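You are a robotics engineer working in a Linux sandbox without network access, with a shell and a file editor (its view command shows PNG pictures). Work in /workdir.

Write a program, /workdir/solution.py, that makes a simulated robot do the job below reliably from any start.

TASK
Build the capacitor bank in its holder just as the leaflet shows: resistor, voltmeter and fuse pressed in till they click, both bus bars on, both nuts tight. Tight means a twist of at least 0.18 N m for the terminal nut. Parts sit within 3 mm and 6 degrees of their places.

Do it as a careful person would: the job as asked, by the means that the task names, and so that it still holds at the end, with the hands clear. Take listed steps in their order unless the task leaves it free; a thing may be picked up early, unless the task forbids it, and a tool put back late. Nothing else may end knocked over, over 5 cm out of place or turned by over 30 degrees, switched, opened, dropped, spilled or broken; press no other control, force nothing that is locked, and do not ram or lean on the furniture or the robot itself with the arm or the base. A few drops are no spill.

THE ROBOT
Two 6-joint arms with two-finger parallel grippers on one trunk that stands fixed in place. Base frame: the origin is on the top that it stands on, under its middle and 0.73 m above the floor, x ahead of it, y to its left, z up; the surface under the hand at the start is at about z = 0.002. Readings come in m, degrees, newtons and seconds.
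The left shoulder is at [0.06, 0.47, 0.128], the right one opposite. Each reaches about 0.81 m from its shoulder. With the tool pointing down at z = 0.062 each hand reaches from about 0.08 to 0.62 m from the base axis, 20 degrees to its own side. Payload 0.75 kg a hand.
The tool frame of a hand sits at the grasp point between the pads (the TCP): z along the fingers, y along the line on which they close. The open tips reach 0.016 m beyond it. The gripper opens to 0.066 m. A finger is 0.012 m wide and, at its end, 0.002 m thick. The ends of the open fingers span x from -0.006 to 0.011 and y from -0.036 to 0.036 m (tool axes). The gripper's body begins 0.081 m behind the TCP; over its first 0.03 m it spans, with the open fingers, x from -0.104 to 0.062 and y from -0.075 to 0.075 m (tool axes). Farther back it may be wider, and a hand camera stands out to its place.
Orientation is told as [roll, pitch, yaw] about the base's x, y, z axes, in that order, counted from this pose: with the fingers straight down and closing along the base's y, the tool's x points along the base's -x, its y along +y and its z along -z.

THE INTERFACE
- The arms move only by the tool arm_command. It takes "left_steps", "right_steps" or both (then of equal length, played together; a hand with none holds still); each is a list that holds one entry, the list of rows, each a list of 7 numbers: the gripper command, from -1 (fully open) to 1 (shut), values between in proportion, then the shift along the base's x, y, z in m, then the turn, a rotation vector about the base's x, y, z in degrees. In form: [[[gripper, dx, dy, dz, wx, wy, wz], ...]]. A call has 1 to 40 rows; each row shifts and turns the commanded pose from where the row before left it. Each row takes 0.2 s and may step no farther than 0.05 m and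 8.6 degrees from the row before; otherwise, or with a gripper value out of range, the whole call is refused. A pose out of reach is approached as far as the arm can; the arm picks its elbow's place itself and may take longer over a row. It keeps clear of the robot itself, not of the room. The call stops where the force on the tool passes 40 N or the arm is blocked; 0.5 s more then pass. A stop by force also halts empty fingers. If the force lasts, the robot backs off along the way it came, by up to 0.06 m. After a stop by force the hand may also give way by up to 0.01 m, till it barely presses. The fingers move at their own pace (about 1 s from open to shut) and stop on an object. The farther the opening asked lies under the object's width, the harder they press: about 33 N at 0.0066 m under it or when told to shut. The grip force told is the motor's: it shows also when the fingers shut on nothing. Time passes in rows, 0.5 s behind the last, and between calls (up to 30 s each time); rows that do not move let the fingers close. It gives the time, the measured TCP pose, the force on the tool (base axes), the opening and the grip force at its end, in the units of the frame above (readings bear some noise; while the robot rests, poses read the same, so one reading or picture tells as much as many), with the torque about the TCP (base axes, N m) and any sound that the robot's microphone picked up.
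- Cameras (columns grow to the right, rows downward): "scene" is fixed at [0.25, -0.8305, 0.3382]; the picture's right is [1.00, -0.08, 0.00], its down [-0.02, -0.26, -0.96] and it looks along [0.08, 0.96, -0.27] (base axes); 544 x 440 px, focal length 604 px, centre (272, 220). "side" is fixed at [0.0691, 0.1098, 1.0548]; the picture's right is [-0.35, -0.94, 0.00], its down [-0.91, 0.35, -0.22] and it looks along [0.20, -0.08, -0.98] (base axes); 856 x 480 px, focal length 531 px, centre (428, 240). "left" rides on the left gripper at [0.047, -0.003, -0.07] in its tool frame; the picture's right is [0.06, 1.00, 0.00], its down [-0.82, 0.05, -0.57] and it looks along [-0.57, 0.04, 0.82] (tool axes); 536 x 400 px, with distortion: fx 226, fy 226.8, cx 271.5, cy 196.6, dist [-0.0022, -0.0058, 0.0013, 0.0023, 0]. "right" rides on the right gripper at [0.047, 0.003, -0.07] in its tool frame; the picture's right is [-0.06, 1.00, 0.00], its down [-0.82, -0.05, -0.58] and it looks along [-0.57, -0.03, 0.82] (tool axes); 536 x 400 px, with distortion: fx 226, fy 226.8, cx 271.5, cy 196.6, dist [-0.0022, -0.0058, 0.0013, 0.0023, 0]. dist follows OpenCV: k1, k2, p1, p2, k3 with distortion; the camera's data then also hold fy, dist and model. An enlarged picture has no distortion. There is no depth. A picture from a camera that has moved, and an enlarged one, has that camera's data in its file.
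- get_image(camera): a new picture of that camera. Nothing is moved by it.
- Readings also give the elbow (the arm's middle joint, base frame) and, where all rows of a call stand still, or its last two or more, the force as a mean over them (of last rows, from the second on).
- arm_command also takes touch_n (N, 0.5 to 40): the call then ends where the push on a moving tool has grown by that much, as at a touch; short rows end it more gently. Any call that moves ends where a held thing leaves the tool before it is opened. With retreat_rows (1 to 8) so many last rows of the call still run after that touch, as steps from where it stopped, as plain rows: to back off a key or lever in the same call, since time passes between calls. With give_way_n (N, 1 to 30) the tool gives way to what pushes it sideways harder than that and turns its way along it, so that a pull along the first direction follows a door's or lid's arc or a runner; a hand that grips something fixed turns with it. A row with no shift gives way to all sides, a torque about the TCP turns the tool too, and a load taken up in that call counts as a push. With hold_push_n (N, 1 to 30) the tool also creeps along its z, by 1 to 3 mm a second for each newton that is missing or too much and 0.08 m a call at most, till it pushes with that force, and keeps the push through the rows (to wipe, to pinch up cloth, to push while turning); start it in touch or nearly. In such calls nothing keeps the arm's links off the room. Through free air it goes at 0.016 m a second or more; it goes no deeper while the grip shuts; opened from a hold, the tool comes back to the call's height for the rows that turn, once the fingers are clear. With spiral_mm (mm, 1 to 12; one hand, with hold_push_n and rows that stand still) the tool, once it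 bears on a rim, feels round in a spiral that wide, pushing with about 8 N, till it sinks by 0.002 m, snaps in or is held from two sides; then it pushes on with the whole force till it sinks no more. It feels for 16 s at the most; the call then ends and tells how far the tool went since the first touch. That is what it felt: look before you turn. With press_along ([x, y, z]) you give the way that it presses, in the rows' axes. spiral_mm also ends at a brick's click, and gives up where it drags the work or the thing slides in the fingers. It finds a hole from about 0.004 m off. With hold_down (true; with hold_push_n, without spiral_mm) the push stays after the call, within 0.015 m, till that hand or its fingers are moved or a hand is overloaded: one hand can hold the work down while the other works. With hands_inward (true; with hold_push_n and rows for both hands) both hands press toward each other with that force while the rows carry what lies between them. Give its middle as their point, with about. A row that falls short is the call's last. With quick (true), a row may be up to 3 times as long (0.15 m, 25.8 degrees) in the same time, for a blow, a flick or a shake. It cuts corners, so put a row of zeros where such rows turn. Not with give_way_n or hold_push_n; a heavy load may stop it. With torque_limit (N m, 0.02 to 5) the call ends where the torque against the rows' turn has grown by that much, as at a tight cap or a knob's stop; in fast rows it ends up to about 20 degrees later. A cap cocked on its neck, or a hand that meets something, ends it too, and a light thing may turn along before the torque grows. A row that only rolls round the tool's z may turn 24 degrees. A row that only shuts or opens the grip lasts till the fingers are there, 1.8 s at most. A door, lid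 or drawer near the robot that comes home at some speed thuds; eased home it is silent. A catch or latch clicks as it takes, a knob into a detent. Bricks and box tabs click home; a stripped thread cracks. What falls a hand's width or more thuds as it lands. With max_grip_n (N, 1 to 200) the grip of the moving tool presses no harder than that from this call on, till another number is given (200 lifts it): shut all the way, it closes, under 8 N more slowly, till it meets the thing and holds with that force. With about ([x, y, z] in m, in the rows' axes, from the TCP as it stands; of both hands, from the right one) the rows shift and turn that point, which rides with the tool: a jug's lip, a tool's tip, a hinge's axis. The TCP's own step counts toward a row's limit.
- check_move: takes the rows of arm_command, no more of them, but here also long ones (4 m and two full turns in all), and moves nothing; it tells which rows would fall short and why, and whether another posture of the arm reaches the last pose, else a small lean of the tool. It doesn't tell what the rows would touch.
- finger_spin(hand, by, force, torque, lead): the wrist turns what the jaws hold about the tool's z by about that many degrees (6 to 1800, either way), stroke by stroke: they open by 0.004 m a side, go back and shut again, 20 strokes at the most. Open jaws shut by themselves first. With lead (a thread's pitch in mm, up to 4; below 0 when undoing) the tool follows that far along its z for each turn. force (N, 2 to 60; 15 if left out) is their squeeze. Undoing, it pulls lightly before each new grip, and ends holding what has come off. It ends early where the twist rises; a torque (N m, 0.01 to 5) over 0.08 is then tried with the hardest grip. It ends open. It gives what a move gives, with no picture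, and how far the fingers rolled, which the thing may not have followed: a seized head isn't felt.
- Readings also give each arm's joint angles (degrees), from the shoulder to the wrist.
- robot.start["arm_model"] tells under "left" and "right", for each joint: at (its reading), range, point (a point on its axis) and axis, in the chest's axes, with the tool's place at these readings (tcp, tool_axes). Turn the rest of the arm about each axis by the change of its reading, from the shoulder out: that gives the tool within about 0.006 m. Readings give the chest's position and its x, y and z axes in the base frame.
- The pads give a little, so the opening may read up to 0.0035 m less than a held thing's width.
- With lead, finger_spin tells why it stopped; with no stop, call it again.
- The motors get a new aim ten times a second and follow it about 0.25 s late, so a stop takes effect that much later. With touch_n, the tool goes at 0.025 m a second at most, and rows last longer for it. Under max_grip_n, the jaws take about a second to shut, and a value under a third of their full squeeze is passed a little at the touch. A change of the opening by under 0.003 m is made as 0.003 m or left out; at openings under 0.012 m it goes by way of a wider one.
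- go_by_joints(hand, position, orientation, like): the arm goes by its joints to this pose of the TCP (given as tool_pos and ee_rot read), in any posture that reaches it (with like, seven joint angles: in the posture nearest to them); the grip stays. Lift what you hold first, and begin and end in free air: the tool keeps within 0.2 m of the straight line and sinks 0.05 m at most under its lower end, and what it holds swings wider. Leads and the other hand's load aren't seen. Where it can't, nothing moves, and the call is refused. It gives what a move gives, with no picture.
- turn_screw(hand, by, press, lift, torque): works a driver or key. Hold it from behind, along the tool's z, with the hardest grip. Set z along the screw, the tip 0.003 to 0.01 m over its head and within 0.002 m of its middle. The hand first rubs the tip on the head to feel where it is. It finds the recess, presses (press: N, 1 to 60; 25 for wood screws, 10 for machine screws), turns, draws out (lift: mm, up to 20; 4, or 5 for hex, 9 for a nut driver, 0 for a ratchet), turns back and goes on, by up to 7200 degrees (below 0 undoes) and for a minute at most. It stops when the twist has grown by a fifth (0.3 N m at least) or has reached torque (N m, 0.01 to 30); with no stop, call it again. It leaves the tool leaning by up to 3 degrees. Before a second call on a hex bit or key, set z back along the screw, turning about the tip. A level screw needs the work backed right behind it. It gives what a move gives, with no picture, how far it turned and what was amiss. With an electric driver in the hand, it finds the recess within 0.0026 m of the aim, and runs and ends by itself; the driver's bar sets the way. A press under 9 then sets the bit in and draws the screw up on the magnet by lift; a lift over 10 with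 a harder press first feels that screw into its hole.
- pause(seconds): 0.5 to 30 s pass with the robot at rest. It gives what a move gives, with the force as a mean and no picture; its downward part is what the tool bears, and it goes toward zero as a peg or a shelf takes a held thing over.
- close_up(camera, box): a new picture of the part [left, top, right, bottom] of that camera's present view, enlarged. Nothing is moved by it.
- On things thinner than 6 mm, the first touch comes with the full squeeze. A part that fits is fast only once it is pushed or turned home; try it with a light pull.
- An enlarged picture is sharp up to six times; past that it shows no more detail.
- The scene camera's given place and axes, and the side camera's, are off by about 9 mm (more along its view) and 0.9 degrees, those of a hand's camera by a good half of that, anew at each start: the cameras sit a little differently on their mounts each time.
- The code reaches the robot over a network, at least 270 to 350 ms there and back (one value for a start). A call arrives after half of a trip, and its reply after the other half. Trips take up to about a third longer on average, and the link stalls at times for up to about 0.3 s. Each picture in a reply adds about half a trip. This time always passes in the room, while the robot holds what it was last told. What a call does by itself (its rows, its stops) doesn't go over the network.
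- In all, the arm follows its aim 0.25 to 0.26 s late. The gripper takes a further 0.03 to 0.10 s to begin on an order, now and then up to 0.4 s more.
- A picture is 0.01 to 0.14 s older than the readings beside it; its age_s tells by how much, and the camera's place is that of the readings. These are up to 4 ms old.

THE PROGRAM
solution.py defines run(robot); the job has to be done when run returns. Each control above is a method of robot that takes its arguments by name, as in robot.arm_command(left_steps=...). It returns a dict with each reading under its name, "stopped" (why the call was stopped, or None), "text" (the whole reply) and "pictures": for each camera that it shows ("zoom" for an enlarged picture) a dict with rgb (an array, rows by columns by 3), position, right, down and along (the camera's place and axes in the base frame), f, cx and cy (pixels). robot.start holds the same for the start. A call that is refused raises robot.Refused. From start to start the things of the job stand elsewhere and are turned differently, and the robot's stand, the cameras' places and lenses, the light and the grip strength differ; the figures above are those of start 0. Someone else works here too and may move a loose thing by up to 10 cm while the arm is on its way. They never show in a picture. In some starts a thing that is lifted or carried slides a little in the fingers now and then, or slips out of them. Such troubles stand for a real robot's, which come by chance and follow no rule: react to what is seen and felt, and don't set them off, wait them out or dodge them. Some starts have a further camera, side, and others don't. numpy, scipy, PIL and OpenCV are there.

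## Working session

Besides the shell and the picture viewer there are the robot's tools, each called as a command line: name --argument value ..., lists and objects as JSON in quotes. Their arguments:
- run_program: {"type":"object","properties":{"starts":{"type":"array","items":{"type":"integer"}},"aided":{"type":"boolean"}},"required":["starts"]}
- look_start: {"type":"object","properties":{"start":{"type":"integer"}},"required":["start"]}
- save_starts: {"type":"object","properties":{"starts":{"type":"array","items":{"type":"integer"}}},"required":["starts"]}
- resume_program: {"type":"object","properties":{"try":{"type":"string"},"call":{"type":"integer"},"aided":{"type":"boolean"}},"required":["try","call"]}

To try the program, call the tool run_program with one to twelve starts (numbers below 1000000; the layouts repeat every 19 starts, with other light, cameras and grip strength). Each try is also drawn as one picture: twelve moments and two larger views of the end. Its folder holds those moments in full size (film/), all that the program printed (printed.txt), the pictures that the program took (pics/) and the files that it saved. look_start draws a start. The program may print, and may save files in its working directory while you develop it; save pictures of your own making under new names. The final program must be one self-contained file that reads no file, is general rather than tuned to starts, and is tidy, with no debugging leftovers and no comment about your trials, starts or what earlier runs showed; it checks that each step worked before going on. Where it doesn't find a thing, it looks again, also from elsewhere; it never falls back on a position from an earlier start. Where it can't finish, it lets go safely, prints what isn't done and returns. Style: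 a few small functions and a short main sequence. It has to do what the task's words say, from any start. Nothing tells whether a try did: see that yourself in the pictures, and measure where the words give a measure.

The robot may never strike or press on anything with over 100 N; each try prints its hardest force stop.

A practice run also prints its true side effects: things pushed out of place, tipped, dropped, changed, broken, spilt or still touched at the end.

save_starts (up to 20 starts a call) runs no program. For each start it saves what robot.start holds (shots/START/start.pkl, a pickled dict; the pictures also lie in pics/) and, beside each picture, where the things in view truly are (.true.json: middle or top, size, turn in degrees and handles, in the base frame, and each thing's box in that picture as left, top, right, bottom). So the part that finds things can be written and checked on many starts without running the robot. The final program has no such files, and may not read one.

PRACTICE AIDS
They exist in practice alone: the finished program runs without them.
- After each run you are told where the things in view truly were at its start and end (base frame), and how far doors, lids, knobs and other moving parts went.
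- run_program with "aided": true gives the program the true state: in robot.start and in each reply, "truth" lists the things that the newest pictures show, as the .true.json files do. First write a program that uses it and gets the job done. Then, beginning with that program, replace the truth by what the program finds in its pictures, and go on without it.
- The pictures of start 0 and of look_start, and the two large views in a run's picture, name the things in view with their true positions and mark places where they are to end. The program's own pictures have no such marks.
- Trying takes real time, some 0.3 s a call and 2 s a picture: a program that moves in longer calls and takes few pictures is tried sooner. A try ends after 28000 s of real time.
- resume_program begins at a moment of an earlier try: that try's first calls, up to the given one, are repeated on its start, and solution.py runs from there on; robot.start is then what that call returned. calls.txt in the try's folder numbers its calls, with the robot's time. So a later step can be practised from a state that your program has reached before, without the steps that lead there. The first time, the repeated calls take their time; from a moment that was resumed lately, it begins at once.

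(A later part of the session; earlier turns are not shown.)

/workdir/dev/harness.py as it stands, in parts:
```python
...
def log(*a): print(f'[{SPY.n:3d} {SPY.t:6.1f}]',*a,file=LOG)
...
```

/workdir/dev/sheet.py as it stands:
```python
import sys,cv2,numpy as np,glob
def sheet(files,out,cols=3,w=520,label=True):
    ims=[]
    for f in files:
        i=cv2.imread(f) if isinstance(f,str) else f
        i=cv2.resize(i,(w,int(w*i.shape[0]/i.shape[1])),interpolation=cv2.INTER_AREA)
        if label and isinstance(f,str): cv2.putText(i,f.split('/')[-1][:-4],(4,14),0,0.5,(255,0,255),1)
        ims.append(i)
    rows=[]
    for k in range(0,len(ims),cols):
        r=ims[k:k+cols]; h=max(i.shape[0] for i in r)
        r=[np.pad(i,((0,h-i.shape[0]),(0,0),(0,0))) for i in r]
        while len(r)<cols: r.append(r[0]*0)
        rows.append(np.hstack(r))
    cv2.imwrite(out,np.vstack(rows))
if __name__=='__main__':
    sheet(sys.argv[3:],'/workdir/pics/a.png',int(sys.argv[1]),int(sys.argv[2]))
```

```bash
cd /workdir && cat dev/t_n2.py; grep -v "trim miss" runs/022_start0/log.txt | cut -c1-170 | tail -70
```

```text
def roll(arm, angle, sink=0, pace=8, **options):
    step = arm.correction(arm.joints, raised(arm.tool, -sink), TIPS)
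    step[5] = angle - arm.joints[5]
    arm.command(np.linspace(arm.aim, arm.aim + step, int(abs(step[5]) / pace) + 2)[1:], 1, **options)
def run(robot):
    robot=SPY.bind(robot); arms,bench,more=restore(robot)
    QUIET[0]=False; arm=[a for a in arms if a.name==more['arm']][0]; held,goal=more['held'],more['goal']
    def say(w):
        r=arm.reply
        log(w,(carry(arm.tool,held[:3,3]*(0,0,1))-goal[:3,3])*1000,'j6 %.1f lag %.1f'%(arm.joints[5],arm.aim[5]-arm.read[5]),arm.opening,'M',r[arm.name+'_moment'],np.array(r[arm.name+'_contact_force']),[(t['centre'],t['yaw'],t['tilt']) for t in SPY.truth if t['name']=='terminal nut' and t['centre'][2]>.05])
    say('start')
    for k in range(12):
        roll(arm,155,.001,8,torque_limit=.12); say('stroke')
        if arm.reply['stopped']: break
        T=arm.tool
        arm.set_opening(.038)
        roll(arm,-155,0,8); say('back')
        arm.set_opening(0)
    checkpoint('seated',arms,bench,**more)
    for k in range(14):
        roll(arm,min(arm.joints[5]+1.5,170),0,1); say('creep')
        if abs(arm.reply[arm.name+'_moment'][2])>.45: break
    arm.relax(); say('relaxed')
    arm.set_opening(.038); say('open')
    arm.follow([arm.reachable(arm.tool @ pose((0, 0, -0.045)))], pace=0.012)
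[ 72  144.7] start [-0.1  0.2  6.3] j6 -46.6 lag -0.0 0.0259 M [0.13, -0.23, 0.0] [-4.1 -2.6  0.9] [([0.382, -0.175, 0.091], 73.0, 0)]
[ 73  154.7] stroke [-0.   0.1  5.3] j6 154.5 lag 0.5 0.0259 M [-0.24, 0.09, 0.04] [1.8 1.6 4.6] [([0.382, -0.175, 0.091], -128.0, 0)]
[ 74  156.2]     opening 38 -> 37.9 force 0.0 tool moved [ 0.4  0.2  0.  -0.1  0.1  0.3]
[ 75  165.1] back [ 1.1 -1.2  3.6] j6 -154.3 lag -0.6 0.0379 M [0.09, -0.17, -0.01] [-0.5 -0.7 -1.2] [([0.382, -0.175, 0.091], -128.0, 0)]
[ 76  166.5]     opening 0 -> 26.2 force 33.2 tool moved [-0.2 -1.3  0.   0.1  0.1 -0.1]
[ 77  178.6] stroke [0.3 0.1 2.8] j6 154.0 lag 0.4 0.0262 M [-0.14, 0.15, -0.04] [ 3.6  2.4 -0.3] [([0.382, -0.175, 0.09], -75.0, 0)]
[ 78  180.1]     opening 38 -> 38.2 force 0.0 tool moved [-0.   0.   0.  -0.  -0.   0.2]
[ 79  189.0] back [ 2.1 -0.4  4.9] j6 -154.2 lag -0.6 0.0382 M [0.11, -0.03, -0.01] [2.  1.1 0.4] [([0.382, -0.175, 0.09], -75.0, 0)]
[ 80  190.6]     opening 0 -> 26.2 force 33.0 tool moved [-0.8 -1.1  0.1 -0.2  0.1 -0.4]
[ 81  202.7] stroke [0.6 1.  4.1] j6 154.5 lag -0.1 0.0262 M [-0.1, -0.07, 0.06] [ 1.7  1.6 -0.1] [([0.382, -0.175, 0.089], -24.0, 0)]
[ 82  204.1]     opening 38 -> 38.2 force 0.0 tool moved [ 0.  -0.2 -0.   0.2  0.1  0.1]
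[ 83  213.1] back [ 2.6 -0.8  3.9] j6 -154.2 lag -0.9 0.0382 M [-0.21, 0.09, -0.02] [7.  5.9 2.3] [([0.382, -0.175, 0.089], -24.0, 0)]
[ 84  214.5]     opening 0 -> 26.2 force 33.4 tool moved [-0.6 -1.4  0.1  0.2 -0.  -0.4]
[ 85  227.8] stroke [0.5 1.3 3. ] j6 154.2 lag 0.3 0.0262 M [-0.18, 0.08, 0.01] [3.7 4.6 0. ] [([0.382, -0.175, 0.088], 29.0, 0)]
[ 86  229.3]     opening 38 -> 38.2 force 0.1 tool moved [-0.2  0.2  0.7 -0.  -0.   0.2]
[ 87  238.2] back [ 2.4 -0.5  4.9] j6 -153.8 lag -1.0 0.0382 M [0.11, -0.2, -0.02] [-0.1 -0.1 -1.1] [([0.382, -0.175, 0.088], 29.0, 0)]
[ 88  239.7]     opening 0 -> 26.0 force 33.7 tool moved [-0.5 -1.   0.1  0.2 -0.1 -0.4]
[ 89  254.2] stroke [0.7 1.3 4.2] j6 154.7 lag -0.2 0.026 M [-0.07, -0.04, 0.04] [-0.4 -0.9 -0.5] [([0.382, -0.175, 0.087], 79.0, 0)]
[ 90  255.7]     opening 38 -> 38.0 force 0.1 tool moved [ 0.1 -0.3 -0.   0.2  0.1  0.2]
[ 91  264.6] back [ 1.8 -0.4  4.8] j6 -154.4 lag -0.9 0.038 M [0.11, -0.23, 0.02] [-0.5 -0.3 -1.2] [([0.382, -0.175, 0.087], 79.0, 0)]
[ 92  266.1]     opening 0 -> 26.3 force 33.0 tool moved [-0.2 -1.   0.  -0.1  0.1 -0.4]
[ 93  279.3] stroke [0.6 1.  4. ] j6 154.3 lag -0.0 0.0262 M [-0.13, 0.21, 0.02] [2.8 3.3 4.5] [([0.382, -0.175, 0.086], 133.0, 0)]
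[ 94  281.0]     opening 38 -> 38.2 force 0.0 tool moved [ 0.5  0.2  0.  -0.   0.2  0.2]
[ 95  289.9] back [ 1.5 -0.5  4.5] j6 -154.3 lag -0.8 0.0382 M [-0.14, 0.18, -0.03] [1.9 1.9 1.5] [([0.382, -0.175, 0.086], 133.0, 0)]
[ 96  291.4]     opening 0 -> 26.3 force 32.8 tool moved [ 0.2 -0.9  0.   0.1  0.2 -0.2]
[ 97  305.1] stroke [0.8 1.7 3.5] j6 154.2 lag 0.1 0.0262 M [-0.15, 0.05, 0.05] [5.1 4.1 0.3] [([0.382, -0.175, 0.085], -178.0, 0)]
[ 98  306.7]     opening 38 -> 38.2 force 0.2 tool moved [-0.3  0.4 -0.   0.2  0.1  0.3]
[ 99  315.7] back [ 2.3 -0.4  5.4] j6 -154.5 lag -0.5 0.0382 M [0.1, 0.01, -0.03] [1.2 1.  0.1] [([0.382, -0.175, 0.085], -178.0, 0)]
[100  317.6]     opening 0 -> 25.9 force 33.1 tool moved [-0.5 -1.   0.1  0.3 -0.1 -0.5]
[101  321.6]    * arm_command stopped in row 13 (right hand): the torque grew by the amount asked; the commanded pose is now the measured one stopped in row 13 (right han
[101  321.6] stroke [ 0.3 -1.3  5.2] j6 -60.8 lag 0.0 0.0258 M [-0.15, 0.34, -0.15] [3.  2.8 2.3] [([0.382, -0.175, 0.085], 88.0, 0)]
[101  321.6] CHECKPOINT seated call 101
[102  323.2] creep [ 0.3 -1.3  5.2] j6 -60.9 lag 1.6 0.0258 M [-0.16, 0.25, 0.01] [2.4 2.7 1.5] [([0.382, -0.175, 0.085], 88.0, 0)]
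[103  324.7] creep [ 0.3 -1.3  5.2] j6 -60.5 lag 2.7 0.0258 M [-0.17, 0.48, 0.17] [3.8 2.4 3.6] [([0.382, -0.175, 0.085], 88.0, 0)]
[104  326.2] creep [ 0.3 -1.3  5.2] j6 -59.5 lag 3.2 0.0258 M [-0.08, -0.01, 0.24] [1.7 1.3 0.5] [([0.382, -0.175, 0.085], 87.0, 0)]
[105  327.7] creep [ 0.2 -1.2  5.2] j6 -58.1 lag 3.3 0.0258 M [0.04, -0.21, 0.25] [-1.7 -2.2  0.6] [([0.382, -0.175, 0.085], 86.0, 0)]
[106  329.2] creep [ 0.2 -1.2  5.2] j6 -56.5 lag 3.2 0.0258 M [0.08, -0.12, 0.25] [-0.9 -1.7  0.2] [([0.382, -0.175, 0.085], 84.0, 0)]
[107  330.7] creep [ 0.1 -1.1  5.2] j6 -55.0 lag 3.2 0.0258 M [0.11, -0.13, 0.27] [-2.3 -1.7 -2.2] [([0.382, -0.175, 0.085], 83.0, 0)]
[108  332.1] creep [ 0.1 -1.3  5.2] j6 -53.6 lag 3.3 0.0258 M [0.09, -0.16, 0.23] [-1.8 -1.8 -2.2] [([0.382, -0.175, 0.085], 83.0, 0)]
[109  333.6] creep [ 0.  -1.1  5.2] j6 -51.9 lag 3.1 0.026 M [0.08, -0.13, 0.24] [-1.2 -2.7  0.1] [([0.382, -0.175, 0.085], 83.0, 0)]
[110  335.2] creep [ 0.1 -0.9  5.2] j6 -50.2 lag 2.9 0.026 M [0.01, 0.11, 0.26] [-0.5 -0.2 -0.1] [([0.382, -0.175, 0.085], 83.0, 0)]
[111  336.7] creep [-0.  -0.9  5.2] j6 -49.0 lag 3.2 0.026 M [0.05, -0.12, 0.28] [-1.3 -0.9 -0.6] [([0.382, -0.175, 0.085], 82.0, 0)]
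[112  338.2] creep [-0.  -0.9  5.2] j6 -47.5 lag 3.2 0.026 M [0.09, -0.12, 0.29] [-0.2 -1.  -0.6] [([0.382, -0.175, 0.085], 81.0, 0)]
[113  339.7] creep [-0.  -0.9  5.2] j6 -46.3 lag 3.5 0.026 M [0.15, -0.17, 0.3] [-2.4 -2.1  0.2] [([0.382, -0.175, 0.085], 80.0, 0)]
[114  341.2] creep [-0.  -0.9  5.2] j6 -44.7 lag 3.4 0.026 M [0.16, -0.24, 0.3] [-4.9 -4.6 -0.4] [([0.382, -0.175, 0.085], 79.0, 0)]
[115  342.7] creep [-0.1 -0.9  5.2] j6 -43.3 lag 3.5 0.026 M [0.03, -0.14, 0.3] [-0.3 -0.7  0.6] [([0.382, -0.175, 0.085], 78.0, 0)]
[116  343.8] relaxed [-0.  -1.   5.2] j6 -43.3 lag 0.0 0.026 M [-0.23, 0.1, -0.2] [2.7 2.6 2.9] [([0.382, -0.175, 0.085], 78.0, 0)]
[117  345.4]     opening 38 -> 38.0 force 0.0 tool moved [-0.1 -0.3  0.   0.  -0.2 -1.4]
[117  345.4] open [ 0.3 -0.8  5.2] j6 -44.8 lag 1.5 0.038 M [-0.13, 0.16, -0.01] [2.2 2.  0.6] [([0.382, -0.175, 0.085], 78.0, 0)]
```

```bash
cd /workdir && awk '/MOVE nut/{f=1} f' runs/024_start104/log.txt | grep -v "trim miss" | cut -c1-190 | head -120
```

```text
[768 1443.2] MOVE nut cost 0.9 right lean -1>0 width 28 from [ 155.5 -161.3   10.7] to [ 377.9 -174.    76.3] place 1
[769 1449.0]    * arm_command None stops so far: 10, the hardest at 56 N
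[770 1449.0]   fit look_at nut share 0.88 moved [ 0.3 -0.7 -4.4 -0.1  0.3  0.1] at [ 155.7 -162.    -2.7]
[771 1451.2]    * arm_command None stops so far: 10, the hardest at 56 N
[772 1451.2]   fit look_at nut share 0.85 moved [ 0.1 -0.1  2.1 -0.3 -1.   0.5] at [ 155.9 -162.    -0.6]
[773 1453.6]    * arm_command None stops so far: 10, the hardest at 56 N
[774 1454.6]    * arm_command None stops so far: 10, the hardest at 56 N
[775 1456.3]    * arm_command None stops so far: 10, the hardest at 56 N
[776 1457.7]    * arm_command None stops so far: 10, the hardest at 56 N
[777 1459.2]    * arm_command None stops so far: 10, the hardest at 56 N
[777 1459.2]     opening 0 -> 25.8 force 33.0 tool moved [ 0.4 -0.   0.2 -0.  -0.1 -0.1]
[778 1461.0]       TRUTH terminal nut [ 160. -161.   31.] -167.0 0
[778 1461.0]    * arm_command None stops so far: 10, the hardest at 56 N
[779 1461.0]   fit check_hold nut share 0.90 moved [ 0.2  0.6  0.9  0.  -1.4  0.2] at [ 155.9 -162.3   22.3]
[779 1461.0] held [ 0.2 -0.3  0.1 -0.1 -1.5 -0.3] 0.0258
[780 1465.6]    * arm_command None stops so far: 10, the hardest at 56 N
[781 1465.6]   fit check_hold nut share 0.89 moved [-0.3 -0.   0.4 -0.4  0.3  0.1] at [ 377.9 -174.2  104.5]
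[781 1465.6] held [ 0.4 -0.1 -0.3  0.3 -1.2 -0.4] 0.0258
[782 1468.0]    * arm_command None stops so far: 10, the hardest at 56 N
[783 1469.1]    * arm_command None stops so far: 10, the hardest at 56 N
[784 1469.1]   fit check_hold nut share 0.89 moved [ 0.  -0.  -0.   0.  -0.  -0.1] at [ 378.3 -172.2  102.1]
[784 1469.1] held [ 0.4 -0.1 -0.3  0.3 -1.2 -0.3] 0.0258
[785 1469.1]   fit line_up holder share 0.99 moved [-0.5 -0.2  0.4 -0.   0.  -0.1] at [366.4 -38.7  10.4]
[786 1471.6]    * arm_command None stops so far: 10, the hardest at 56 N
[787 1473.0]    * arm_command None stops so far: 10, the hardest at 56 N
[788 1474.5]    * arm_command None stops so far: 10, the hardest at 56 N
[789 1475.7]    * arm_command None stops so far: 10, the hardest at 56 N
[790 1477.0]    * arm_command None stops so far: 10, the hardest at 56 N
[791 1478.4]    * arm_command None stops so far: 10, the hardest at 56 N
[792 1479.8]    * arm_command None stops so far: 10, the hardest at 56 N
[793 1481.3]    * arm_command None stops so far: 10, the hardest at 56 N
[794 1482.5]    * arm_command None stops so far: 10, the hardest at 56 N
[794 1482.5]   pushed False [0.6 8. ]
[795 1484.6]    * arm_command stopped in row 5 (right hand): the held thing left the tool; the commanded pose is now the measured one stops so far: 10, the hardest at 56 N / stopped in row 5
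[796 1485.7]    * arm_command None stops so far: 10, the hardest at 56 N
[796 1485.7] TROUBLE Lost('the nut slipped out of the fingers') hand [ 376.1 -176.5  127.9] opening 0.0 truth (array([ 382., -175.,   91.]), [(-98.0, 0)])
[797 1487.3]    * arm_command None stops so far: 10, the hardest at 56 N
[797 1487.3]     opening 38 -> 37.0 force 0.0 tool moved [-0.  -0.1 -0.  -0.  -0.  -0. ]
[798 1489.4]    * arm_command None stops so far: 10, the hardest at 56 N
[798 1489.4] CHECKPOINT find call 798
[799 1493.6]    * arm_command None stops so far: 10, the hardest at 56 N
[800 1493.6] GLIMPSES nut:0.94(0.33,-0.41)
[801 1498.5]    * arm_command None stops so far: 10, the hardest at 56 N
[802 1498.5] GLIMPSES 
[803 1502.6]    * arm_command None stops so far: 10, the hardest at 56 N
[804 1502.6]   likest 0.64
[804 1502.6]   fit examine nut share 0.14 moved [ 0.3  0.3 -0.4 -0.1  0.2 -0. ] at [ 335.5 -415.3   -0.1]
[804 1502.6] EXAMINE nut [ 333.  -413.7    9.5] -> NO
[805 1506.5]    * arm_command None stops so far: 10, the hardest at 56 N
[806 1510.9]    * arm_command None stops so far: 10, the hardest at 56 N
[807 1510.9] GLIMPSES nut:1.28(0.48,0.46)
[808 1514.3]    * arm_command None stops so far: 10, the hardest at 56 N
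[809 1514.3] GLIMPSES nut:0.99(0.25,0.49)
[810 1517.9]    * arm_command None stops so far: 10, the hardest at 56 N
[811 1517.9] GLIMPSES nut:1.21(0.52,0.62)
[812 1521.7]    * arm_command None stops so far: 10, the hardest at 56 N
[813 1525.7]    * arm_command None stops so far: 10, the hardest at 56 N
[814 1525.7] GLIMPSES nut:0.94(0.41,-0.48) nut:1.08(0.40,-0.49)
[815 1529.2]    * arm_command None stops so far: 10, the hardest at 56 N
[816 1529.2] GLIMPSES nut:1.11(0.33,-0.41) nut:1.24(0.27,-0.55) nut:1.01(0.27,-0.42)
[817 1532.7]    * arm_command None stops so far: 10, the hardest at 56 N
[818 1532.7] GLIMPSES 
[818 1532.7] EXAMINE nut [479.1 460.8  10.4] -> NO
[819 1538.2]       TRUTH yellow stator coil [ 265. -555.   13.] -90.0 0
[819 1538.2]       TRUTH white stator coil [ 405. -555.   13.] 10.0 0
[819 1538.2]    * arm_command None stops so far: 10, the hardest at 56 N
[820 1538.2]   likest 0.45
[820 1538.2]   fit examine nut share 0.22 moved [-0.6  0.6  0.6  0.6 -0.3  0. ] at [ 258.8 -552.     1.6]
[820 1538.2] EXAMINE nut [ 265.9 -546.1   10.8] -> NO
[820 1538.2] EXAMINE nut [520.5 617.    8.9] -> NO
[821 1544.6]    * arm_command None stops so far: 10, the hardest at 56 N
[822 1544.6]   likest 0.63
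[822 1544.6]   fit examine nut share 0.13 moved [-0.2  0.4 -0.4 -0.2  0.  -0. ] at [ 329.1 -414.8   -0. ]
[822 1544.6] EXAMINE nut [ 331.  -414.1    8.5] -> NO
[823 1548.7]    * arm_command None stops so far: 10, the hardest at 56 N
[824 1548.7]   likest 0.43
[824 1548.7]   fit examine nut share 0.21 moved [-0.7  0.1  0.5 -0.  -0.   0. ] at [ 398.1 -482.1    1.8]
[824 1548.7] EXAMINE nut [ 400.2 -491.8   10.7] -> NO
[825 1553.1]    * arm_command None stops so far: 10, the hardest at 56 N
[826 1553.1]   likest 0.58
[826 1553.1]   fit examine nut share 0.15 moved [-0.1  0.2  0.4  0.2  0.2  0. ] at [ 263.5 -422.5    2.1]
[826 1553.1] EXAMINE nut [ 267.5 -422.6    9.8] -> NO
[826 1553.1] EXAMINE nut [246.4 487.7  10.5] -> NO
[827 1560.0]    * arm_command None stops so far: 10, the hardest at 56 N
[828 1560.0]   likest 0.50
[828 1560.0]   fit examine nut share 0.25 moved [-0.2  0.6  1.2  0.6  0.2  0. ] at [ 400.5 -480.6    4.6]
[828 1560.0] EXAMINE nut [ 405.3 -477.    10.1] -> NO
[829 1563.2]    * arm_command None stops so far: 10, the hardest at 56 N
[830 1566.3]    * arm_command None stops so far: 10, the hardest at 56 N
[831 1566.3] GLIMPSES 
[832 1570.6]    * arm_command None stops so far: 10, the hardest at 56 N
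[833 1570.6] GLIMPSES nut:1.11(0.40,-0.26)
[834 1574.2]    * arm_command None stops so far: 10, the hardest at 56 N
[835 1574.2] GLIMPSES nut:1.27(0.26,0.49)
[836 1578.8]    * arm_command None stops so far: 10, the hardest at 56 N
[837 1578.8] GLIMPSES nut:0.92(0.46,0.52) nut:1.15(0.46,0.43) nut:1.08(0.26,0.49) nut:0.90(0.46,0.46)
[838 1581.6]    * arm_command None stops so far: 10, the hardest at 56 N
[839 1584.2]    * arm_command None stops so far: 10, the hardest at 56 N
[840 1584.2] GLIMPSES nut:1.31(0.33,-0.42) nut:0.99(0.26,-0.56) nut:1.01(0.40,-0.48)
[841 1588.9]    * arm_command None stops so far: 10, the hardest at 56 N
[842 1588.9] GLIMPSES nut:1.09(0.33,-0.47) nut:1.00(0.26,-0.47) nut:0.93(0.26,-0.42) nut:1.02(0.60,-0.18)
[843 1592.4]    * arm_command None stops so far: 10, the hardest at 56 N
[844 1592.4] GLIMPSES 
[845 1596.4]    * arm_command None stops so far: 10, the hardest at 56 N
[846 1596.4] GLIMPSES nut:1.03(0.40,-0.49)
[847 1601.4]    * arm_command None stops so far: 10, the hardest at 56 N
[848 1601.4]   likest 0.62
[848 1601.4]   fit examine nut share 0.09 moved [-0.1 -0.1  0.3  0.1 -0.  -0. ] at [ 329.9 -411.6    1.4]
[848 1601.4] EXAMINE nut [ 328.3 -417.     7.8] -> NO
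[848 1601.4] EXAMINE nut [255.4 488.1  10.7] -> NO
[848 1601.4] EXAMINE nut [461.  431.   10.5] -> NO
[849 1605.0]    * arm_command None stops so far: 10, the hardest at 56 N
[850 1605.0]   likest 0.10
[850 1605.0]   fit examine nut share 0.00 moved [0. 0. 0. 0. 0. 0.] at [ 387.5 -250.9    1.1]
[850 1605.0] EXAMINE nut [ 395.5 -260.9    9.7] -> NO
[851 1609.7]    * arm_command None stops so far: 10, the hardest at 56 N
[852 1609.7]   likest 0.07
[852 1609.7]   fit examine nut share 0.10 moved [ 0.  0. -0.  0. -0. -0.] at [ 333.7 -483.4    0.8]
[852 1609.7] EXAMINE nut [ 330.9 -474.7   11.8] -> NO
[853 1614.0]    * arm_command None stops so far: 10, the hardest at 56 N
```

```bash
cd /workdir && grep -v "trim miss" runs/024_start103/log.txt | cut -c1-220 | tail -42; grep -h "opening 0" runs/024_start10?/log.txt | awk '{print $(NF-8), $0}' | head -0; for s in runs/024_start10?; do echo $s $(grep "opening 0" $s/log.txt | sed 's/.*force \([0-9.]*\).*/\1/' | sort -n | awk '{a[NR]=$1} END{print a[int(NR/2)]}'); done
```

```text
[508  992.4] GLIMPSES can:1.23(0.42,0.30) can:1.37(0.42,0.30)
[510  996.6] GLIMPSES 
[513 1005.3] GLIMPSES 
[515 1009.1] GLIMPSES 
[517 1013.3] GLIMPSES 
[520 1021.1]   likest 0.21
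[520 1021.1]   fit examine can share 0.11 moved [ 1.1 -0.7 -0.1 -1.3  0.3 -0.6] at [435.2 297.3   0.8]
[520 1021.1] EXAMINE can [426.4 299.5  36. ] -> NO
[522 1024.2] GLIMPSES 
[524 1029.1] GLIMPSES can:0.97(0.42,0.30) can:0.98(0.42,0.30)
[526 1033.3] GLIMPSES 
[528 1037.8] GLIMPSES can:0.91(0.43,0.32)
[531 1043.8] GLIMPSES 
[533 1048.8] GLIMPSES 
[535 1052.7] GLIMPSES can:0.95(0.42,0.29) can:1.15(0.42,0.30)
[537 1057.6] GLIMPSES 
[540 1067.2]   likest 0.44
[540 1067.2]   fit examine can share 0.09 moved [ 0.9 -0.6 -0.   0.  -0.  -0.1] at [410.2 281.5   0.9]
[540 1067.2] EXAMINE can [418.5 299.5  38.7] -> NO
[542 1070.7]   likest 0.29
[542 1070.7]   fit examine can share 0.07 moved [-0.5  0.7 -0.1 -0.5  0.4 -0.4] at [420.8 306.4   0.1]
[542 1070.7] EXAMINE can [427.9 324.4  38.6] -> NO
[544 1076.2] GLIMPSES 
[546 1079.9] GLIMPSES 
[548 1084.3] GLIMPSES can:0.95(0.43,0.31)
[550 1090.5] GLIMPSES 
[552 1094.1] GLIMPSES 
[554 1097.8] GLIMPSES 
[557 1108.4] GLIMPSES 
[559 1112.4] GLIMPSES 
[561 1116.6] GLIMPSES 
[563 1122.8] GLIMPSES can:1.16(0.42,0.30) can:1.40(0.42,0.30) can:1.17(0.42,0.30)
[565 1126.8] GLIMPSES 
[567 1131.0] GLIMPSES 
[570 1141.3]   likest 0.35
[570 1141.3]   fit examine can share 0.08 moved [ 0.2 -0.3  0.2 -0.4 -0.6  0.1] at [422.  318.    1.3]
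[570 1141.3] EXAMINE can [421.7 303.7  35.1] -> NO
[572 1145.2]   likest 0.35
[572 1145.2]   fit examine can share 0.03 moved [ 1.4 -0.7 -0.7 -0.3  0.3 -0.1] at [408.2 326.4   0.2]
[572 1145.2] EXAMINE can [428.4 317.4  38.5] -> NO
[572 1145.2] MISSING ['can']
[573 1150.1] END cpu 132 rss 768
runs/024_start100 33.0
runs/024_start101 [707
runs/024_start102 32.9
runs/024_start103 32.8
runs/024_start104 25.8
runs/024_start105 28.9
runs/024_start106 32.1
runs/024_start107 29.9
runs/024_start108 32.9
runs/024_start109 [359
```

```bash
cd /workdir && grep -v "trim miss" runs/024_start103/log.txt | cut -c1-260 | grep -n -B22 -A14 "met something" | head -80
```

```text
258-[333  666.3]   fit check_hold can share 0.87 moved [ 0.1 -0.1 -0.1 -0.   0.  -0.2] at [371.3  84.5 106.5]
259-[333  666.3] held [ 0.7  0.   0.8  0.3 -0.3  0.1] 0.0387
260-[336  670.4]   fit check_hold can share 0.88 moved [ 0.   0.1  0.   0.1 -0.   0.1] at [372.2  88.5  41.8]
261-[336  670.4] held [ 0.8  0.   0.7  0.2 -0.2 -0. ] 0.0387
262-[337  670.4]   fit line_up holder share 0.71 moved [ 0.   0.1 -0.3  0.   0.   0.1] at [372.7  60.7   9.7]
263-[344  681.5]       TRUTH can capacitor [369.  87.  55.] -90.0 0
264-[345  683.0]       TRUTH can capacitor [368.  87.  51.] -90.0 0
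265-[346  684.4]       TRUTH can capacitor [369.  88.  47.] -90.0 0
266-[349  688.4]   pushed False [0.9 0.3]
267-[350  689.9]     opening 50 -> 49.7 force 0.0 tool moved [ 0.2 -1.1  1.6  0.1  0.1 -0. ]
268-[352  691.9]   fit look_at can share 0.89 moved [-1.3 -0.5  0.2 -0.3  1.5 -0. ] at [372.7  88.6  10.2]
269-[352  691.9] RESULT [0. 0. 0. 0. 0. 0.] (array([369.,  87.,  45.]), [(-90.0, 0)]) goal [369.5  87.7  45.3]
270-[352  691.9] CHECKPOINT can call 352
271-[352  691.9] MOVE can cost 0.1 left lean 0>0 width 40 from [412.1 263.9  39.2] to [372.1 141.8  10. ] place 0
272-[354  696.5]   fit look_at can share 0.95 moved [-0.4  0.  -0.1 -0.   0.3  0.1] at [409.8 262.3   3.8]
273-[356  698.5]   fit look_at can share 0.93 moved [ 0.2 -0.1 -0.5  0.1 -0.1  0.1] at [409.8 262.5   3.3]
274-[361  706.9]     opening 0 -> 38.8 force 33.0 tool moved [0.4 0.3 0.1 0.  0.1 0. ]
275-[362  708.7]       TRUTH can capacitor [410. 264.  55.] 119.0 1
276-[363  708.7]   fit check_hold can share 0.89 moved [ 0.2  0.7 -0.3  0.1 -0.1 -0. ] at [406.  263.9  21.1]
277-[363  708.7] held [-0.4 -0.  -0.7  0.1  0.2 -0.3] 0.0388
278-[364  711.5]       TRUTH can capacitor [424. 311.  20.] 171.0 90
279-[364  711.5]    * arm_command stopped in row 4 (left hand): the held thing left the tool; the commanded pose is now the measured one stopped in row 4 (left hand): the held thing left the tool; the commanded pose is now the measured one
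280:[364  711.5] TROUBLE Trouble('the hand met something on its way') hand [409.8 259.6 154. ] opening 0.0 truth (array([424., 311.,  20.]), [(171.0, 90)])
281-[365  713.3]     opening 50 -> 50.2 force 0.1 tool moved [-0.   0.1 -0.1  0.  -0.   0. ]
282-[366  715.4] CHECKPOINT find call 366
283-[368  717.7] GLIMPSES 
284-[370  722.8] GLIMPSES 
285-[372  728.1] GLIMPSES 
286-[374  732.0] GLIMPSES can:1.19(0.42,0.30) can:1.33(0.42,0.30)
287-[376  736.2] GLIMPSES 
288-[379  745.7] GLIMPSES 
289-[381  749.9] GLIMPSES 
290-[383  754.1] GLIMPSES 
291-[386  761.6]   likest 0.46
292-[386  761.6]   fit examine can share 0.11 moved [-0.5  0.1  0.5  0.1 -0.6 -0.1] at [422.9 295.2   1.5]
293-[386  761.6] EXAMINE can [421.2 299.8  36.6] -> NO
294-[388  765.1] GLIMPSES 
```

```bash
cd /workdir && for s in runs/024_start10?; do echo == $s; grep -E "^\[.*\] held" $s/log.txt | python3 -c "
import sys,re,numpy as np
prev=None
for l in sys.stdin:
    m=re.match(r'\[ *(\d+) +([\d.]+)\] held \[(.*)\] ([\d.]+)',l); n=int(m[1]); v=np.array(m[3].split(),float)
    if prev and n-prev[0]<=4 and (np.abs(v-prev[1])[:3].max()>2 or np.abs(v-prev[1])[3:].max()>3): print(n,prev[1],'->',v,m[4])
    prev=(n,v)
"; grep -c "left the tool" $s/log.txt; done
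```

```text
== runs/024_start100
0
== runs/024_start101
214 [1.1 0.1 0.4 0.4 0.4 1.1] -> [ 0.4  0.1  1.9  0.6 -4.   0.4] 0.0165
0
== runs/024_start102
92 [-0.3 -0.3  0.4 -1.  -0.1 -0.1] -> [-0.3 -0.   2.8  0.4 -0.8 -0.3] 0.0207
390 [ 0.3 -0.1  1.6 -1.3 -2.  -0.5] -> [-2.5  0.5  0.8 -1.  -2.1 -2.1] 0.0132
1
== runs/024_start103
265 [-3.7 -0.3  6.5  2.   2.1  1.5] -> [-6.2  0.3 10.5  2.4  3.1  1.1] 0.0165
1
== runs/024_start104
1
== runs/024_start105
0
== runs/024_start106
0
== runs/024_start107
1
== runs/024_start108
245 [-1.4  0.2 -1.6  0.8 12.3  0. ] -> [-0.5  0.  -1.5  0.9  2.9 -0.2] 0.0165
502 [-1.7 -0.1  4.   1.1 -1.7  0.3] -> [-0.8  1.8 10.4  2.8  7.1 -1.6] 0.0132
0
== runs/024_start109
0
```

```bash
cd /workdir && grep -v "trim miss" runs/024_start106/log.txt | cut -c1-200 | awk '/MOVE fuse/{f=1} f' | head -70; grep -v "trim miss" runs/024_start101/log.txt | cut -c1-200 | grep -B12 -A12 "did not stay"
```

```text
[214  473.3] MOVE fuse cost 8.5 right lean 1>0 width 18 from [ 245.4 -162.9   14. ] to [ 166.1 -132.    10. ] place None
[216  479.5]   fit look_at fuse share 0.54 moved [-1.   1.6  0.1 -0.  -0.9 -0. ] at [ 240.4 -178.1   15.5]
[218  481.6]   fit look_at fuse share 0.55 moved [ 0.4 -0.6 -0.3 -0.3 -0.1 -0. ] at [ 239.9 -178.1   14.9]
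[223  489.6]       TRUTH fuse cartridge [ 247. -160.   11.] 159.0 90
[223  489.6]     opening 0 -> 16.4 force 32.7 tool moved [ 0.8  1.1  2.  -0.2 -0.1 -0.1]
[224  491.4]       TRUTH fuse cartridge [ 245. -163.   30.] 106.0 91
[225  491.4]   fit check_hold fuse share 0.86 moved [ 0.1 -2.7  0.4  0.1  0.3 -0.4] at [ 238.3 -181.2   31.8]
[225  491.4] held [-0.7  0.   2.1  0.7 -0.4 -0.1] 0.0164
[227  496.6]   fit check_hold fuse share 0.79 moved [ 0.1  0.1 -0.   0.2 -0.  -0.1] at [ 168.9 -130.3  116.1]
[227  496.6] held [-0.7  0.1  2.   0.8 -0.2 -0.1] 0.0164
[228  499.9]       TRUTH fuse cartridge [ 180. -138.   21.] 65.0 90
[231  503.8]       TRUTH fuse cartridge [ 181. -138.   15.] 81.0 90
[232  505.3]       TRUTH fuse cartridge [ 180. -138.   12.] 50.0 90
[233  506.7]       TRUTH fuse cartridge [ 181. -138.    9.] -124.0 90
[235  509.6]       TRUTH fuse cartridge [ 181. -137.    9.] -110.0 90
[237  512.0]   pushed False [2.7 0.8]
[238  513.4]     opening 28 -> 27.6 force 0.0 tool moved [-0.2 -1.2 -0.1  0.2  0.   0.1]
[240  515.5]   fit look_at fuse share 0.17 moved [-1.2  2.1  2.8  0.2 -0.1 -3. ] at [ 168.6 -132.5   12.8]
[240  515.5] TROUBLE Lost('the fuse did not stay where it was put') hand [ 185.  -149.1   65.6] opening 0.0276 truth (array([ 180., -139.,    9.]), [(-120.0, 90)])
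[240  515.5] CHECKPOINT find call 240
[242  519.2] GLIMPSES fus:1.33(0.26,-0.41) fus:1.31(0.35,-0.41) fus:1.29(0.41,-0.47)
[244  524.0] GLIMPSES fus:0.96(0.17,-0.13)
[246  531.7]   likest 0.76
[246  531.7]   fit examine fuse share 0.42 moved [ 0.1 -0.  -1.1 -0.8 -0.2 -0. ] at [ 257.5 -411.5    9.6]
[246  531.7] EXAMINE fuse [ 265.3 -430.    10.9] -> NO
[248  535.8]   likest 0.70
[248  535.8]   fit examine fuse share 0.31 moved [ 0.8  0.8  0.4  0.2  0.9 -0.1] at [ 342.6 -406.5    0.6]
[248  535.8] EXAMINE fuse [ 337.1 -417.3    9.7] -> NO
[249  539.8]       TRUTH white stator coil [ 405. -555.   13.] 10.0 0
[250  539.8]   likest 0.44
[250  539.8]   fit examine fuse share 0.19 moved [ 0.1 -0.4  0.   0.2 -0.2 -0. ] at [ 416.1 -478.     9.2]
[250  539.8] EXAMINE fuse [ 395.5 -481.1   10.3] -> NO
[252  545.7]   likest 0.56
[252  545.7]   fit examine fuse share 0.11 moved [ 0.6  0.  -0.4  0.5 -0.2  0. ] at [ 182.  -159.4    9.9]
[252  545.7] EXAMINE fuse [ 174.4 -144.6   10.2] -> NO
[255  554.0] GLIMPSES fus:1.23(0.17,-0.14)
[257  557.4] GLIMPSES fus:0.93(0.39,0.62) fus:1.02(0.39,0.50)
[259  561.0] GLIMPSES fus:1.13(0.45,0.53) fus:1.10(0.44,0.50) fus:1.13(0.52,-0.18)
[262  568.8] GLIMPSES fus:1.06(0.42,-0.48)
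[264  572.2] GLIMPSES fus:1.25(0.26,-0.41) fus:1.42(0.33,-0.41) fus:1.14(0.28,-0.55)
[266  575.6] GLIMPSES fus:1.20(0.19,-0.16) fus:1.09(0.44,-0.36) fus:1.08(0.43,-0.36)
[268  580.6]   likest 0.70
[268  580.6]   fit examine fuse share 0.29 moved [-0.1  0.1  0.   0.4  0.2  0. ] at [ 345.7 -402.7   10. ]
[268  580.6] EXAMINE fuse [ 327.8 -412.    16.5] -> NO
[270  585.6]   likest 0.76
[270  585.6]   fit examine fuse share 0.68 moved [ 0.2 -0.3 -1.2 -0.8 -0.4 -0.1] at [ 264.6 -424.8   -4.7]
[270  585.6] EXAMINE fuse [ 262.3 -424.8    7.7] -> [ 264.2 -424.    11.3] 115 [ 0.  -0.1  1. ] (array([ 180., -139.,    9.]), [(-120.0, 90)])
[270  585.6] MISSING []
[270  585.6] CHECKPOINT fuse call 270
[270  585.6] MOVE fuse cost 32.9 right lean -43>-40 width 18 from [ 264.2 -424.    11.3] to [ 245. -100.    1.] place None
[272  592.0]   fit look_at fuse share 0.63 moved [-1.1  0.2  0.6  0.9  1.9 -0. ] at [ 263.5 -424.6   -4.1]
[274  594.2]   fit look_at fuse share 0.56 moved [ 0.   0.4  0.1 -0.1 -0.   0. ] at [ 263.5 -424.2   -4. ]
[279  602.6]     opening 0 -> 16.8 force 32.9 tool moved [-0.4  0.3  0.2 -0.2 -0.1 -0.2]
[280  604.4]       TRUTH brass spacer [ 263. -422.   39.] -90.0 1
[281  604.4]   fit check_hold fuse share 0.68 moved [ 0.1  0.8  0.8  1.7 -0.1  0.2] at [ 261.4 -425.6   20.6]
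[281  604.4]   fit check_hold fuse share 0.73 moved [ 0.   0.1 -4.6  0.5  0.1  0.2] at [ 261.3 -433.3   19. ]
[281  604.4]   fit check_hold fuse share 0.54 moved [ 0.2 -2.7 -0.1 -0.2 -0.1 -0.1] at [ 261.5 -422.6   17.1]
[281  604.4]   fit check_hold fuse share 0.68 moved [ 0.3 -0.1  0.3 -4.9 -0.5 -0.1] at [ 261.4 -431.2   15.1]
[281  604.4]   fit check_hold fuse share 0.82 moved [ 0.2  2.1  0.8 -2.   0.1  0.1] at [ 261.3 -434.7   18.5]
[281  604.4]   fit check_hold fuse share 0.36 moved [ 0.2 -1.8 -0.5 -3.8 -0.3 -0.1] at [ 261.4 -426.4   11.6]
[281  604.4] held [-2.  -0.   6.1  0.8 14.2 -0.3] 0.0168
[283  609.5]   fit check_hold fuse share 0.80 moved [ 0.  -0.   0.1 -0.  -0.1  0.2] at [ 247.  -100.   105.4]
[283  609.5] held [-1.9  0.1  6.   0.9 14.2 -0.4] 0.0168
[284  612.9]       TRUTH brass spacer [245. -93.  36.] -91.0 16
[287  616.8]       TRUTH brass spacer [245. -93.  30.] -91.0 16
[288  618.0]       TRUTH brass spacer [245. -93.  27.] -91.0 16
[290  620.4]       TRUTH brass spacer [244. -95.  20.] -90.0 17
[292  623.1]       TRUTH brass spacer [245. -93.  17.] -90.0 17
[294  625.3]   pushed False [ 0.9 -5.3]
[295  626.7]       TRUTH brass spacer [246. -87.  15.] -91.0 0
[215  452.9]       TRUTH fuse cartridge [155. -92.  24.] 5.0 94
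[217  455.7]       TRUTH fuse cartridge [156. -89.  21.] -10.0 94
[218  457.1]       TRUTH fuse cartridge [156. -92.  16.] -13.0 94
[219  458.8]       TRUTH fuse cartridge [156. -91.  14.] -27.0 94
[220  460.3]       TRUTH fuse cartridge [157. -89.  11.] -40.0 94
[221  461.8]       TRUTH fuse cartridge [157. -89.  10.] -46.0 94
[222  463.3]       TRUTH fuse cartridge [157. -88.  10.] -53.0 94
[223  464.6]       TRUTH fuse cartridge [157. -88.  10.] -59.0 94
[224  465.7]   pushed False [ 3.3 -1.8]
[225  467.2]       TRUTH fuse cartridge [154. -92.   9.] -121.0 90
[225  467.2]     opening 28 -> 27.5 force 0.0 tool moved [-0.3 -0.9 -0.   0.1 -0.1 -0. ]
[227  469.4]   fit look_at fuse share 0.26 moved [-1.8  1.8 -1.8 -0.  -0.4 -2.8] at [144.7 -80.2  10.1]
[227  469.4] TROUBLE Lost('the fuse did not stay where it was put') hand [ 175.8 -107.2   56.7] opening 0.0275 truth (array([154., -92.,   9.]), [(-121.0, 90)])
[227  469.4] CHECKPOINT find call 227
[229  473.9] GLIMPSES 
[231  478.9] GLIMPSES fus:1.04(0.15,-0.08) fus:1.00(0.17,-0.11)
[233  482.2]   likest 0.56
[233  482.2]   fit examine fuse share 0.34 moved [ 0.6  0.2  0.1  0.3  0.8 -0. ] at [145.7 -82.6  10.7]
[233  482.2] EXAMINE fuse [153.2 -93.9  10. ] -> NO
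[236  493.2] GLIMPSES 
[238  496.8] GLIMPSES 
[240  500.6] GLIMPSES fus:1.11(0.44,0.54) fus:1.07(0.43,0.50)
[243  509.0] GLIMPSES fus:0.91(0.42,-0.50) fus:1.03(0.35,-0.42)
[245  512.5] GLIMPSES fus:1.29(0.26,-0.40) fus:1.29(0.33,-0.41) fus:1.13(0.28,-0.54)
[247  516.0] GLIMPSES fus:1.11(0.17,-0.11) fus:1.09(0.48,-0.36) fus:1.12(0.44,-0.36)
```

```bash
cd /workdir && ls runs/024_start106/fits | sed -n 1,400p | grep fuse | grep jpg | tr '\n' ' '; python3 dev/sheet.py 4 400 runs/024_start106/fits/{216,218,225,240,252}_fuse.jpg runs/024_start101/fits/{227,233}_fuse.jpg runs/024_start106/fits/270_fuse.jpg
```

```text
077_fuse.jpg 216_fuse.jpg 218_fuse.jpg 225_fuse.jpg 227_fuse.jpg 240_fuse.jpg 246_fuse.jpg 248_fuse.jpg 250_fuse.jpg 252_fuse.jpg 268_fuse.jpg 270_fuse.jpg 272_fuse.jpg 274_fuse.jpg 281_fuse.jpg 283_fuse.jpg 297_fuse.jpg 303_fuse.jpg 305_fuse.jpg 321_fuse.jpg 323_fuse.jpg 325_fuse.jpg 327_fuse.jpg 329_fuse.jpg 331_fuse.jpg 333_fuse.jpg 335_fuse.jpg 355_fuse.jpg 358_fuse.jpg 360_fuse.jpg 363_fuse.jpg 365_fuse.jpg 367_fuse.jpg 369_fuse.jpg 397_fuse.jpg 399_fuse.jpg 401_fuse.jpg 407_fuse.jpg 423_fuse.jpg 425_fuse.jpg 427_fuse.jpg 434_fuse.jpg 436_fuse.jpg 451_fuse.jpg 453_fuse.jpg 461_fuse.jpg 463_fuse.jpg 478_fuse.jpg 480_fuse.jpg 487_fuse.jpg 489_fuse.jpg 505_fuse.jpg 507_fuse.jpg 514_fuse.jpg 516_fuse.jpg 531_fuse.jpg 533_fuse.jpg 540_fuse.jpg 542_fuse.jpg 557_fuse.jpg 559_fuse.jpg 566_fuse.jpg 568_fuse.jpg 583_fuse.jpg 585_fuse.jpg 591_fuse.jpg 593_fuse.jpg 607_fuse.jpg 609_fuse.jpg 616_fuse.jpg 618_fuse.jpg 632_fuse.jpg 634_fuse.jpg 641_fuse.jpg 643_fuse.jpg 657_fuse.jpg 659_fuse.jpg 667_fuse.jpg 669_fuse.jpg 684_fuse.jpg 686_fuse.jpg 692_fuse.jpg 694_fuse.jpg 
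```

View /workdir/pics/a.png

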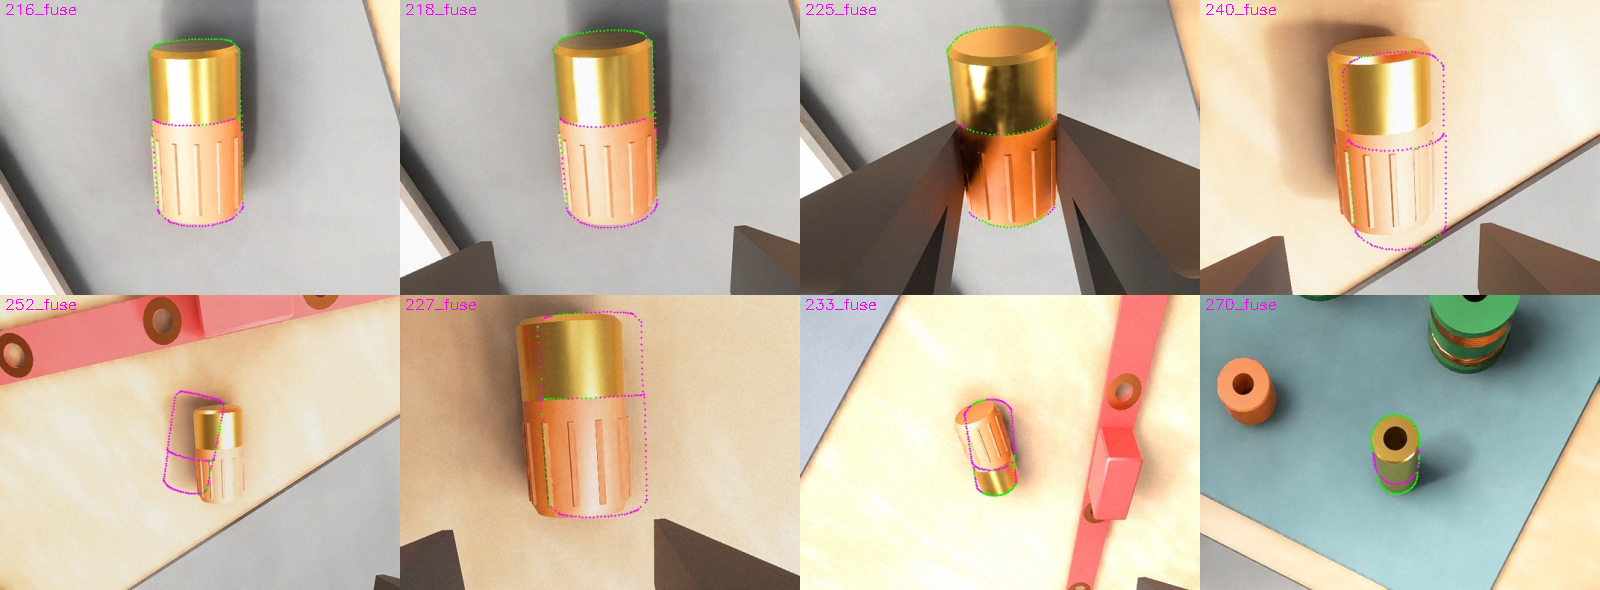

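```bash
cd /workdir && cat > dev/b0.py <<'E'
import re,glob,collections,numpy as np
d=collections.defaultdict(list)
for f in sorted(glob.glob('runs/024_start*/log.txt')):
    for l in open(f):
        m=re.match(r'\[ *(\d+) .*fit (\w+) (.*) share ([\d.]+)',l)
        if m: d[m[2],m[3]].append((float(m[4]),f[14:17],m[1]))
for k in sorted(d):
    v=sorted(d[k]); s=np.array([x[0] for x in v]); print(k,len(v),np.percentile(s,[5,25,50,90]).round(2),[f'{a:.2f}@{b}/{c}' for a,b,c in v[:6] if a<.6])
E
python3 dev/b0.py; ls runs/024_start*/fits/*.pkl | wc -l; du -sh runs; df -h /workdir | tail -1
```

```text
('check_hold', 'black bar') 65 [0.31 0.42 0.59 0.85] ['0.21@102/393', '0.26@107/457', '0.29@102/393', '0.31@102/393', '0.32@107/457', '0.33@100/458']
('check_hold', 'can') 119 [0.16 0.8  0.86 0.95] ['0.07@105/396', '0.08@105/396', '0.11@101/534', '0.12@105/396', '0.12@108/368', '0.15@108/368']
('check_hold', 'fuse') 247 [0.11 0.24 0.34 0.82] ['0.07@106/641', '0.07@107/205', '0.08@106/667', '0.09@106/463', '0.09@106/516', '0.09@106/618']
('check_hold', 'nut') 161 [0.08 0.19 0.56 0.91] ['0.05@104/1338', '0.06@104/1293', '0.06@104/1382', '0.06@108/561', '0.07@104/1472', '0.07@104/996']
('check_hold', 'red bar') 76 [0.35 0.54 0.7  0.94] ['0.26@108/519', '0.29@108/502', '0.30@108/476', '0.34@108/502', '0.35@108/500', '0.41@108/500']
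('check_hold', 'resistor') 66 [0.88 0.96 0.98 1.  ] []
('check_hold', 'voltmeter') 52 [0.2  0.41 0.86 0.98] ['0.08@109/263', '0.09@103/210', '0.12@103/213', '0.27@103/210', '0.28@109/266', '0.30@109/266']
('examine', 'black bar') 24 [0.64 0.83 0.83 0.99] ['0.55@106/58']
('examine', 'can') 51 [0.07 0.82 0.9  0.99] ['0.03@103/572', '0.06@103/436', '0.07@103/408', '0.07@103/542', '0.08@103/570', '0.09@103/540']
('examine', 'fuse') 94 [0.14 0.21 0.32 0.9 ] ['0.05@101/257', '0.07@106/369', '0.10@101/253', '0.11@106/252', '0.12@106/325', '0.15@106/327']
('examine', 'nut') 65 [0.   0.12 0.17 0.97] ['0.00@104/850', '0.00@104/888', '0.00@104/890', '0.00@107/853', '0.00@107/889', '0.05@106/91']
('examine', 'red bar') 10 [0.87 0.94 0.98 1.  ] []
('examine', 'resistor') 13 [0.82 1.   1.   1.  ] []
('examine', 'voltmeter') 12 [0.28 0.8  0.82 1.  ] ['0.00@106/84', '0.50@106/75']
('line_up', 'holder') 114 [0.71 0.8  0.88 0.96] []
('look_at', 'black bar') 60 [0.36 0.46 0.58 0.96] ['0.35@101/697', '0.35@101/707', '0.35@101/717', '0.36@101/627', '0.36@101/687', '0.37@101/617']
('look_at', 'can') 109 [0.8  0.87 0.92 1.  ] ['0.00@105/322', '0.02@107/378']
('look_at', 'fuse') 131 [0.33 0.51 0.59 0.78] ['0.02@106/297', '0.08@106/401', '0.17@106/240', '0.26@101/227', '0.31@109/359', '0.32@109/337']
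('look_at', 'nut') 60 [0.69 0.78 0.82 0.9 ] []
('look_at', 'red bar') 32 [0.59 0.7  0.8  0.99] ['0.50@108/490', '0.56@108/492']
('look_at', 'resistor') 90 [0.79 0.96 1.   1.  ] ['0.00@109/162', '0.03@108/110', '0.29@103/106']
('look_at', 'voltmeter') 33 [0.53 0.82 0.9  1.  ] ['0.47@106/214', '0.52@109/283', '0.54@103/226']
1329
2.6G	runs
/dev/vda        252G  4.5G   77G   6% /
```

```bash
cd /workdir && python3 dev/sheet.py 4 400 runs/024_start101/fits/{617,627}_black.jpg runs/024_start102/fits/393_black.jpg runs/024_start107/fits/457_black.jpg runs/024_start108/fits/{490,502}_red_b.jpg runs/024_start106/fits/{214,075}_voltm.jpg runs/024_start103/fits/{226_voltm,106_resis}.jpg runs/024_start109/fits/283_voltm.jpg runs/024_start106/fits/058_black.jpg
```

```text
(no output)
```

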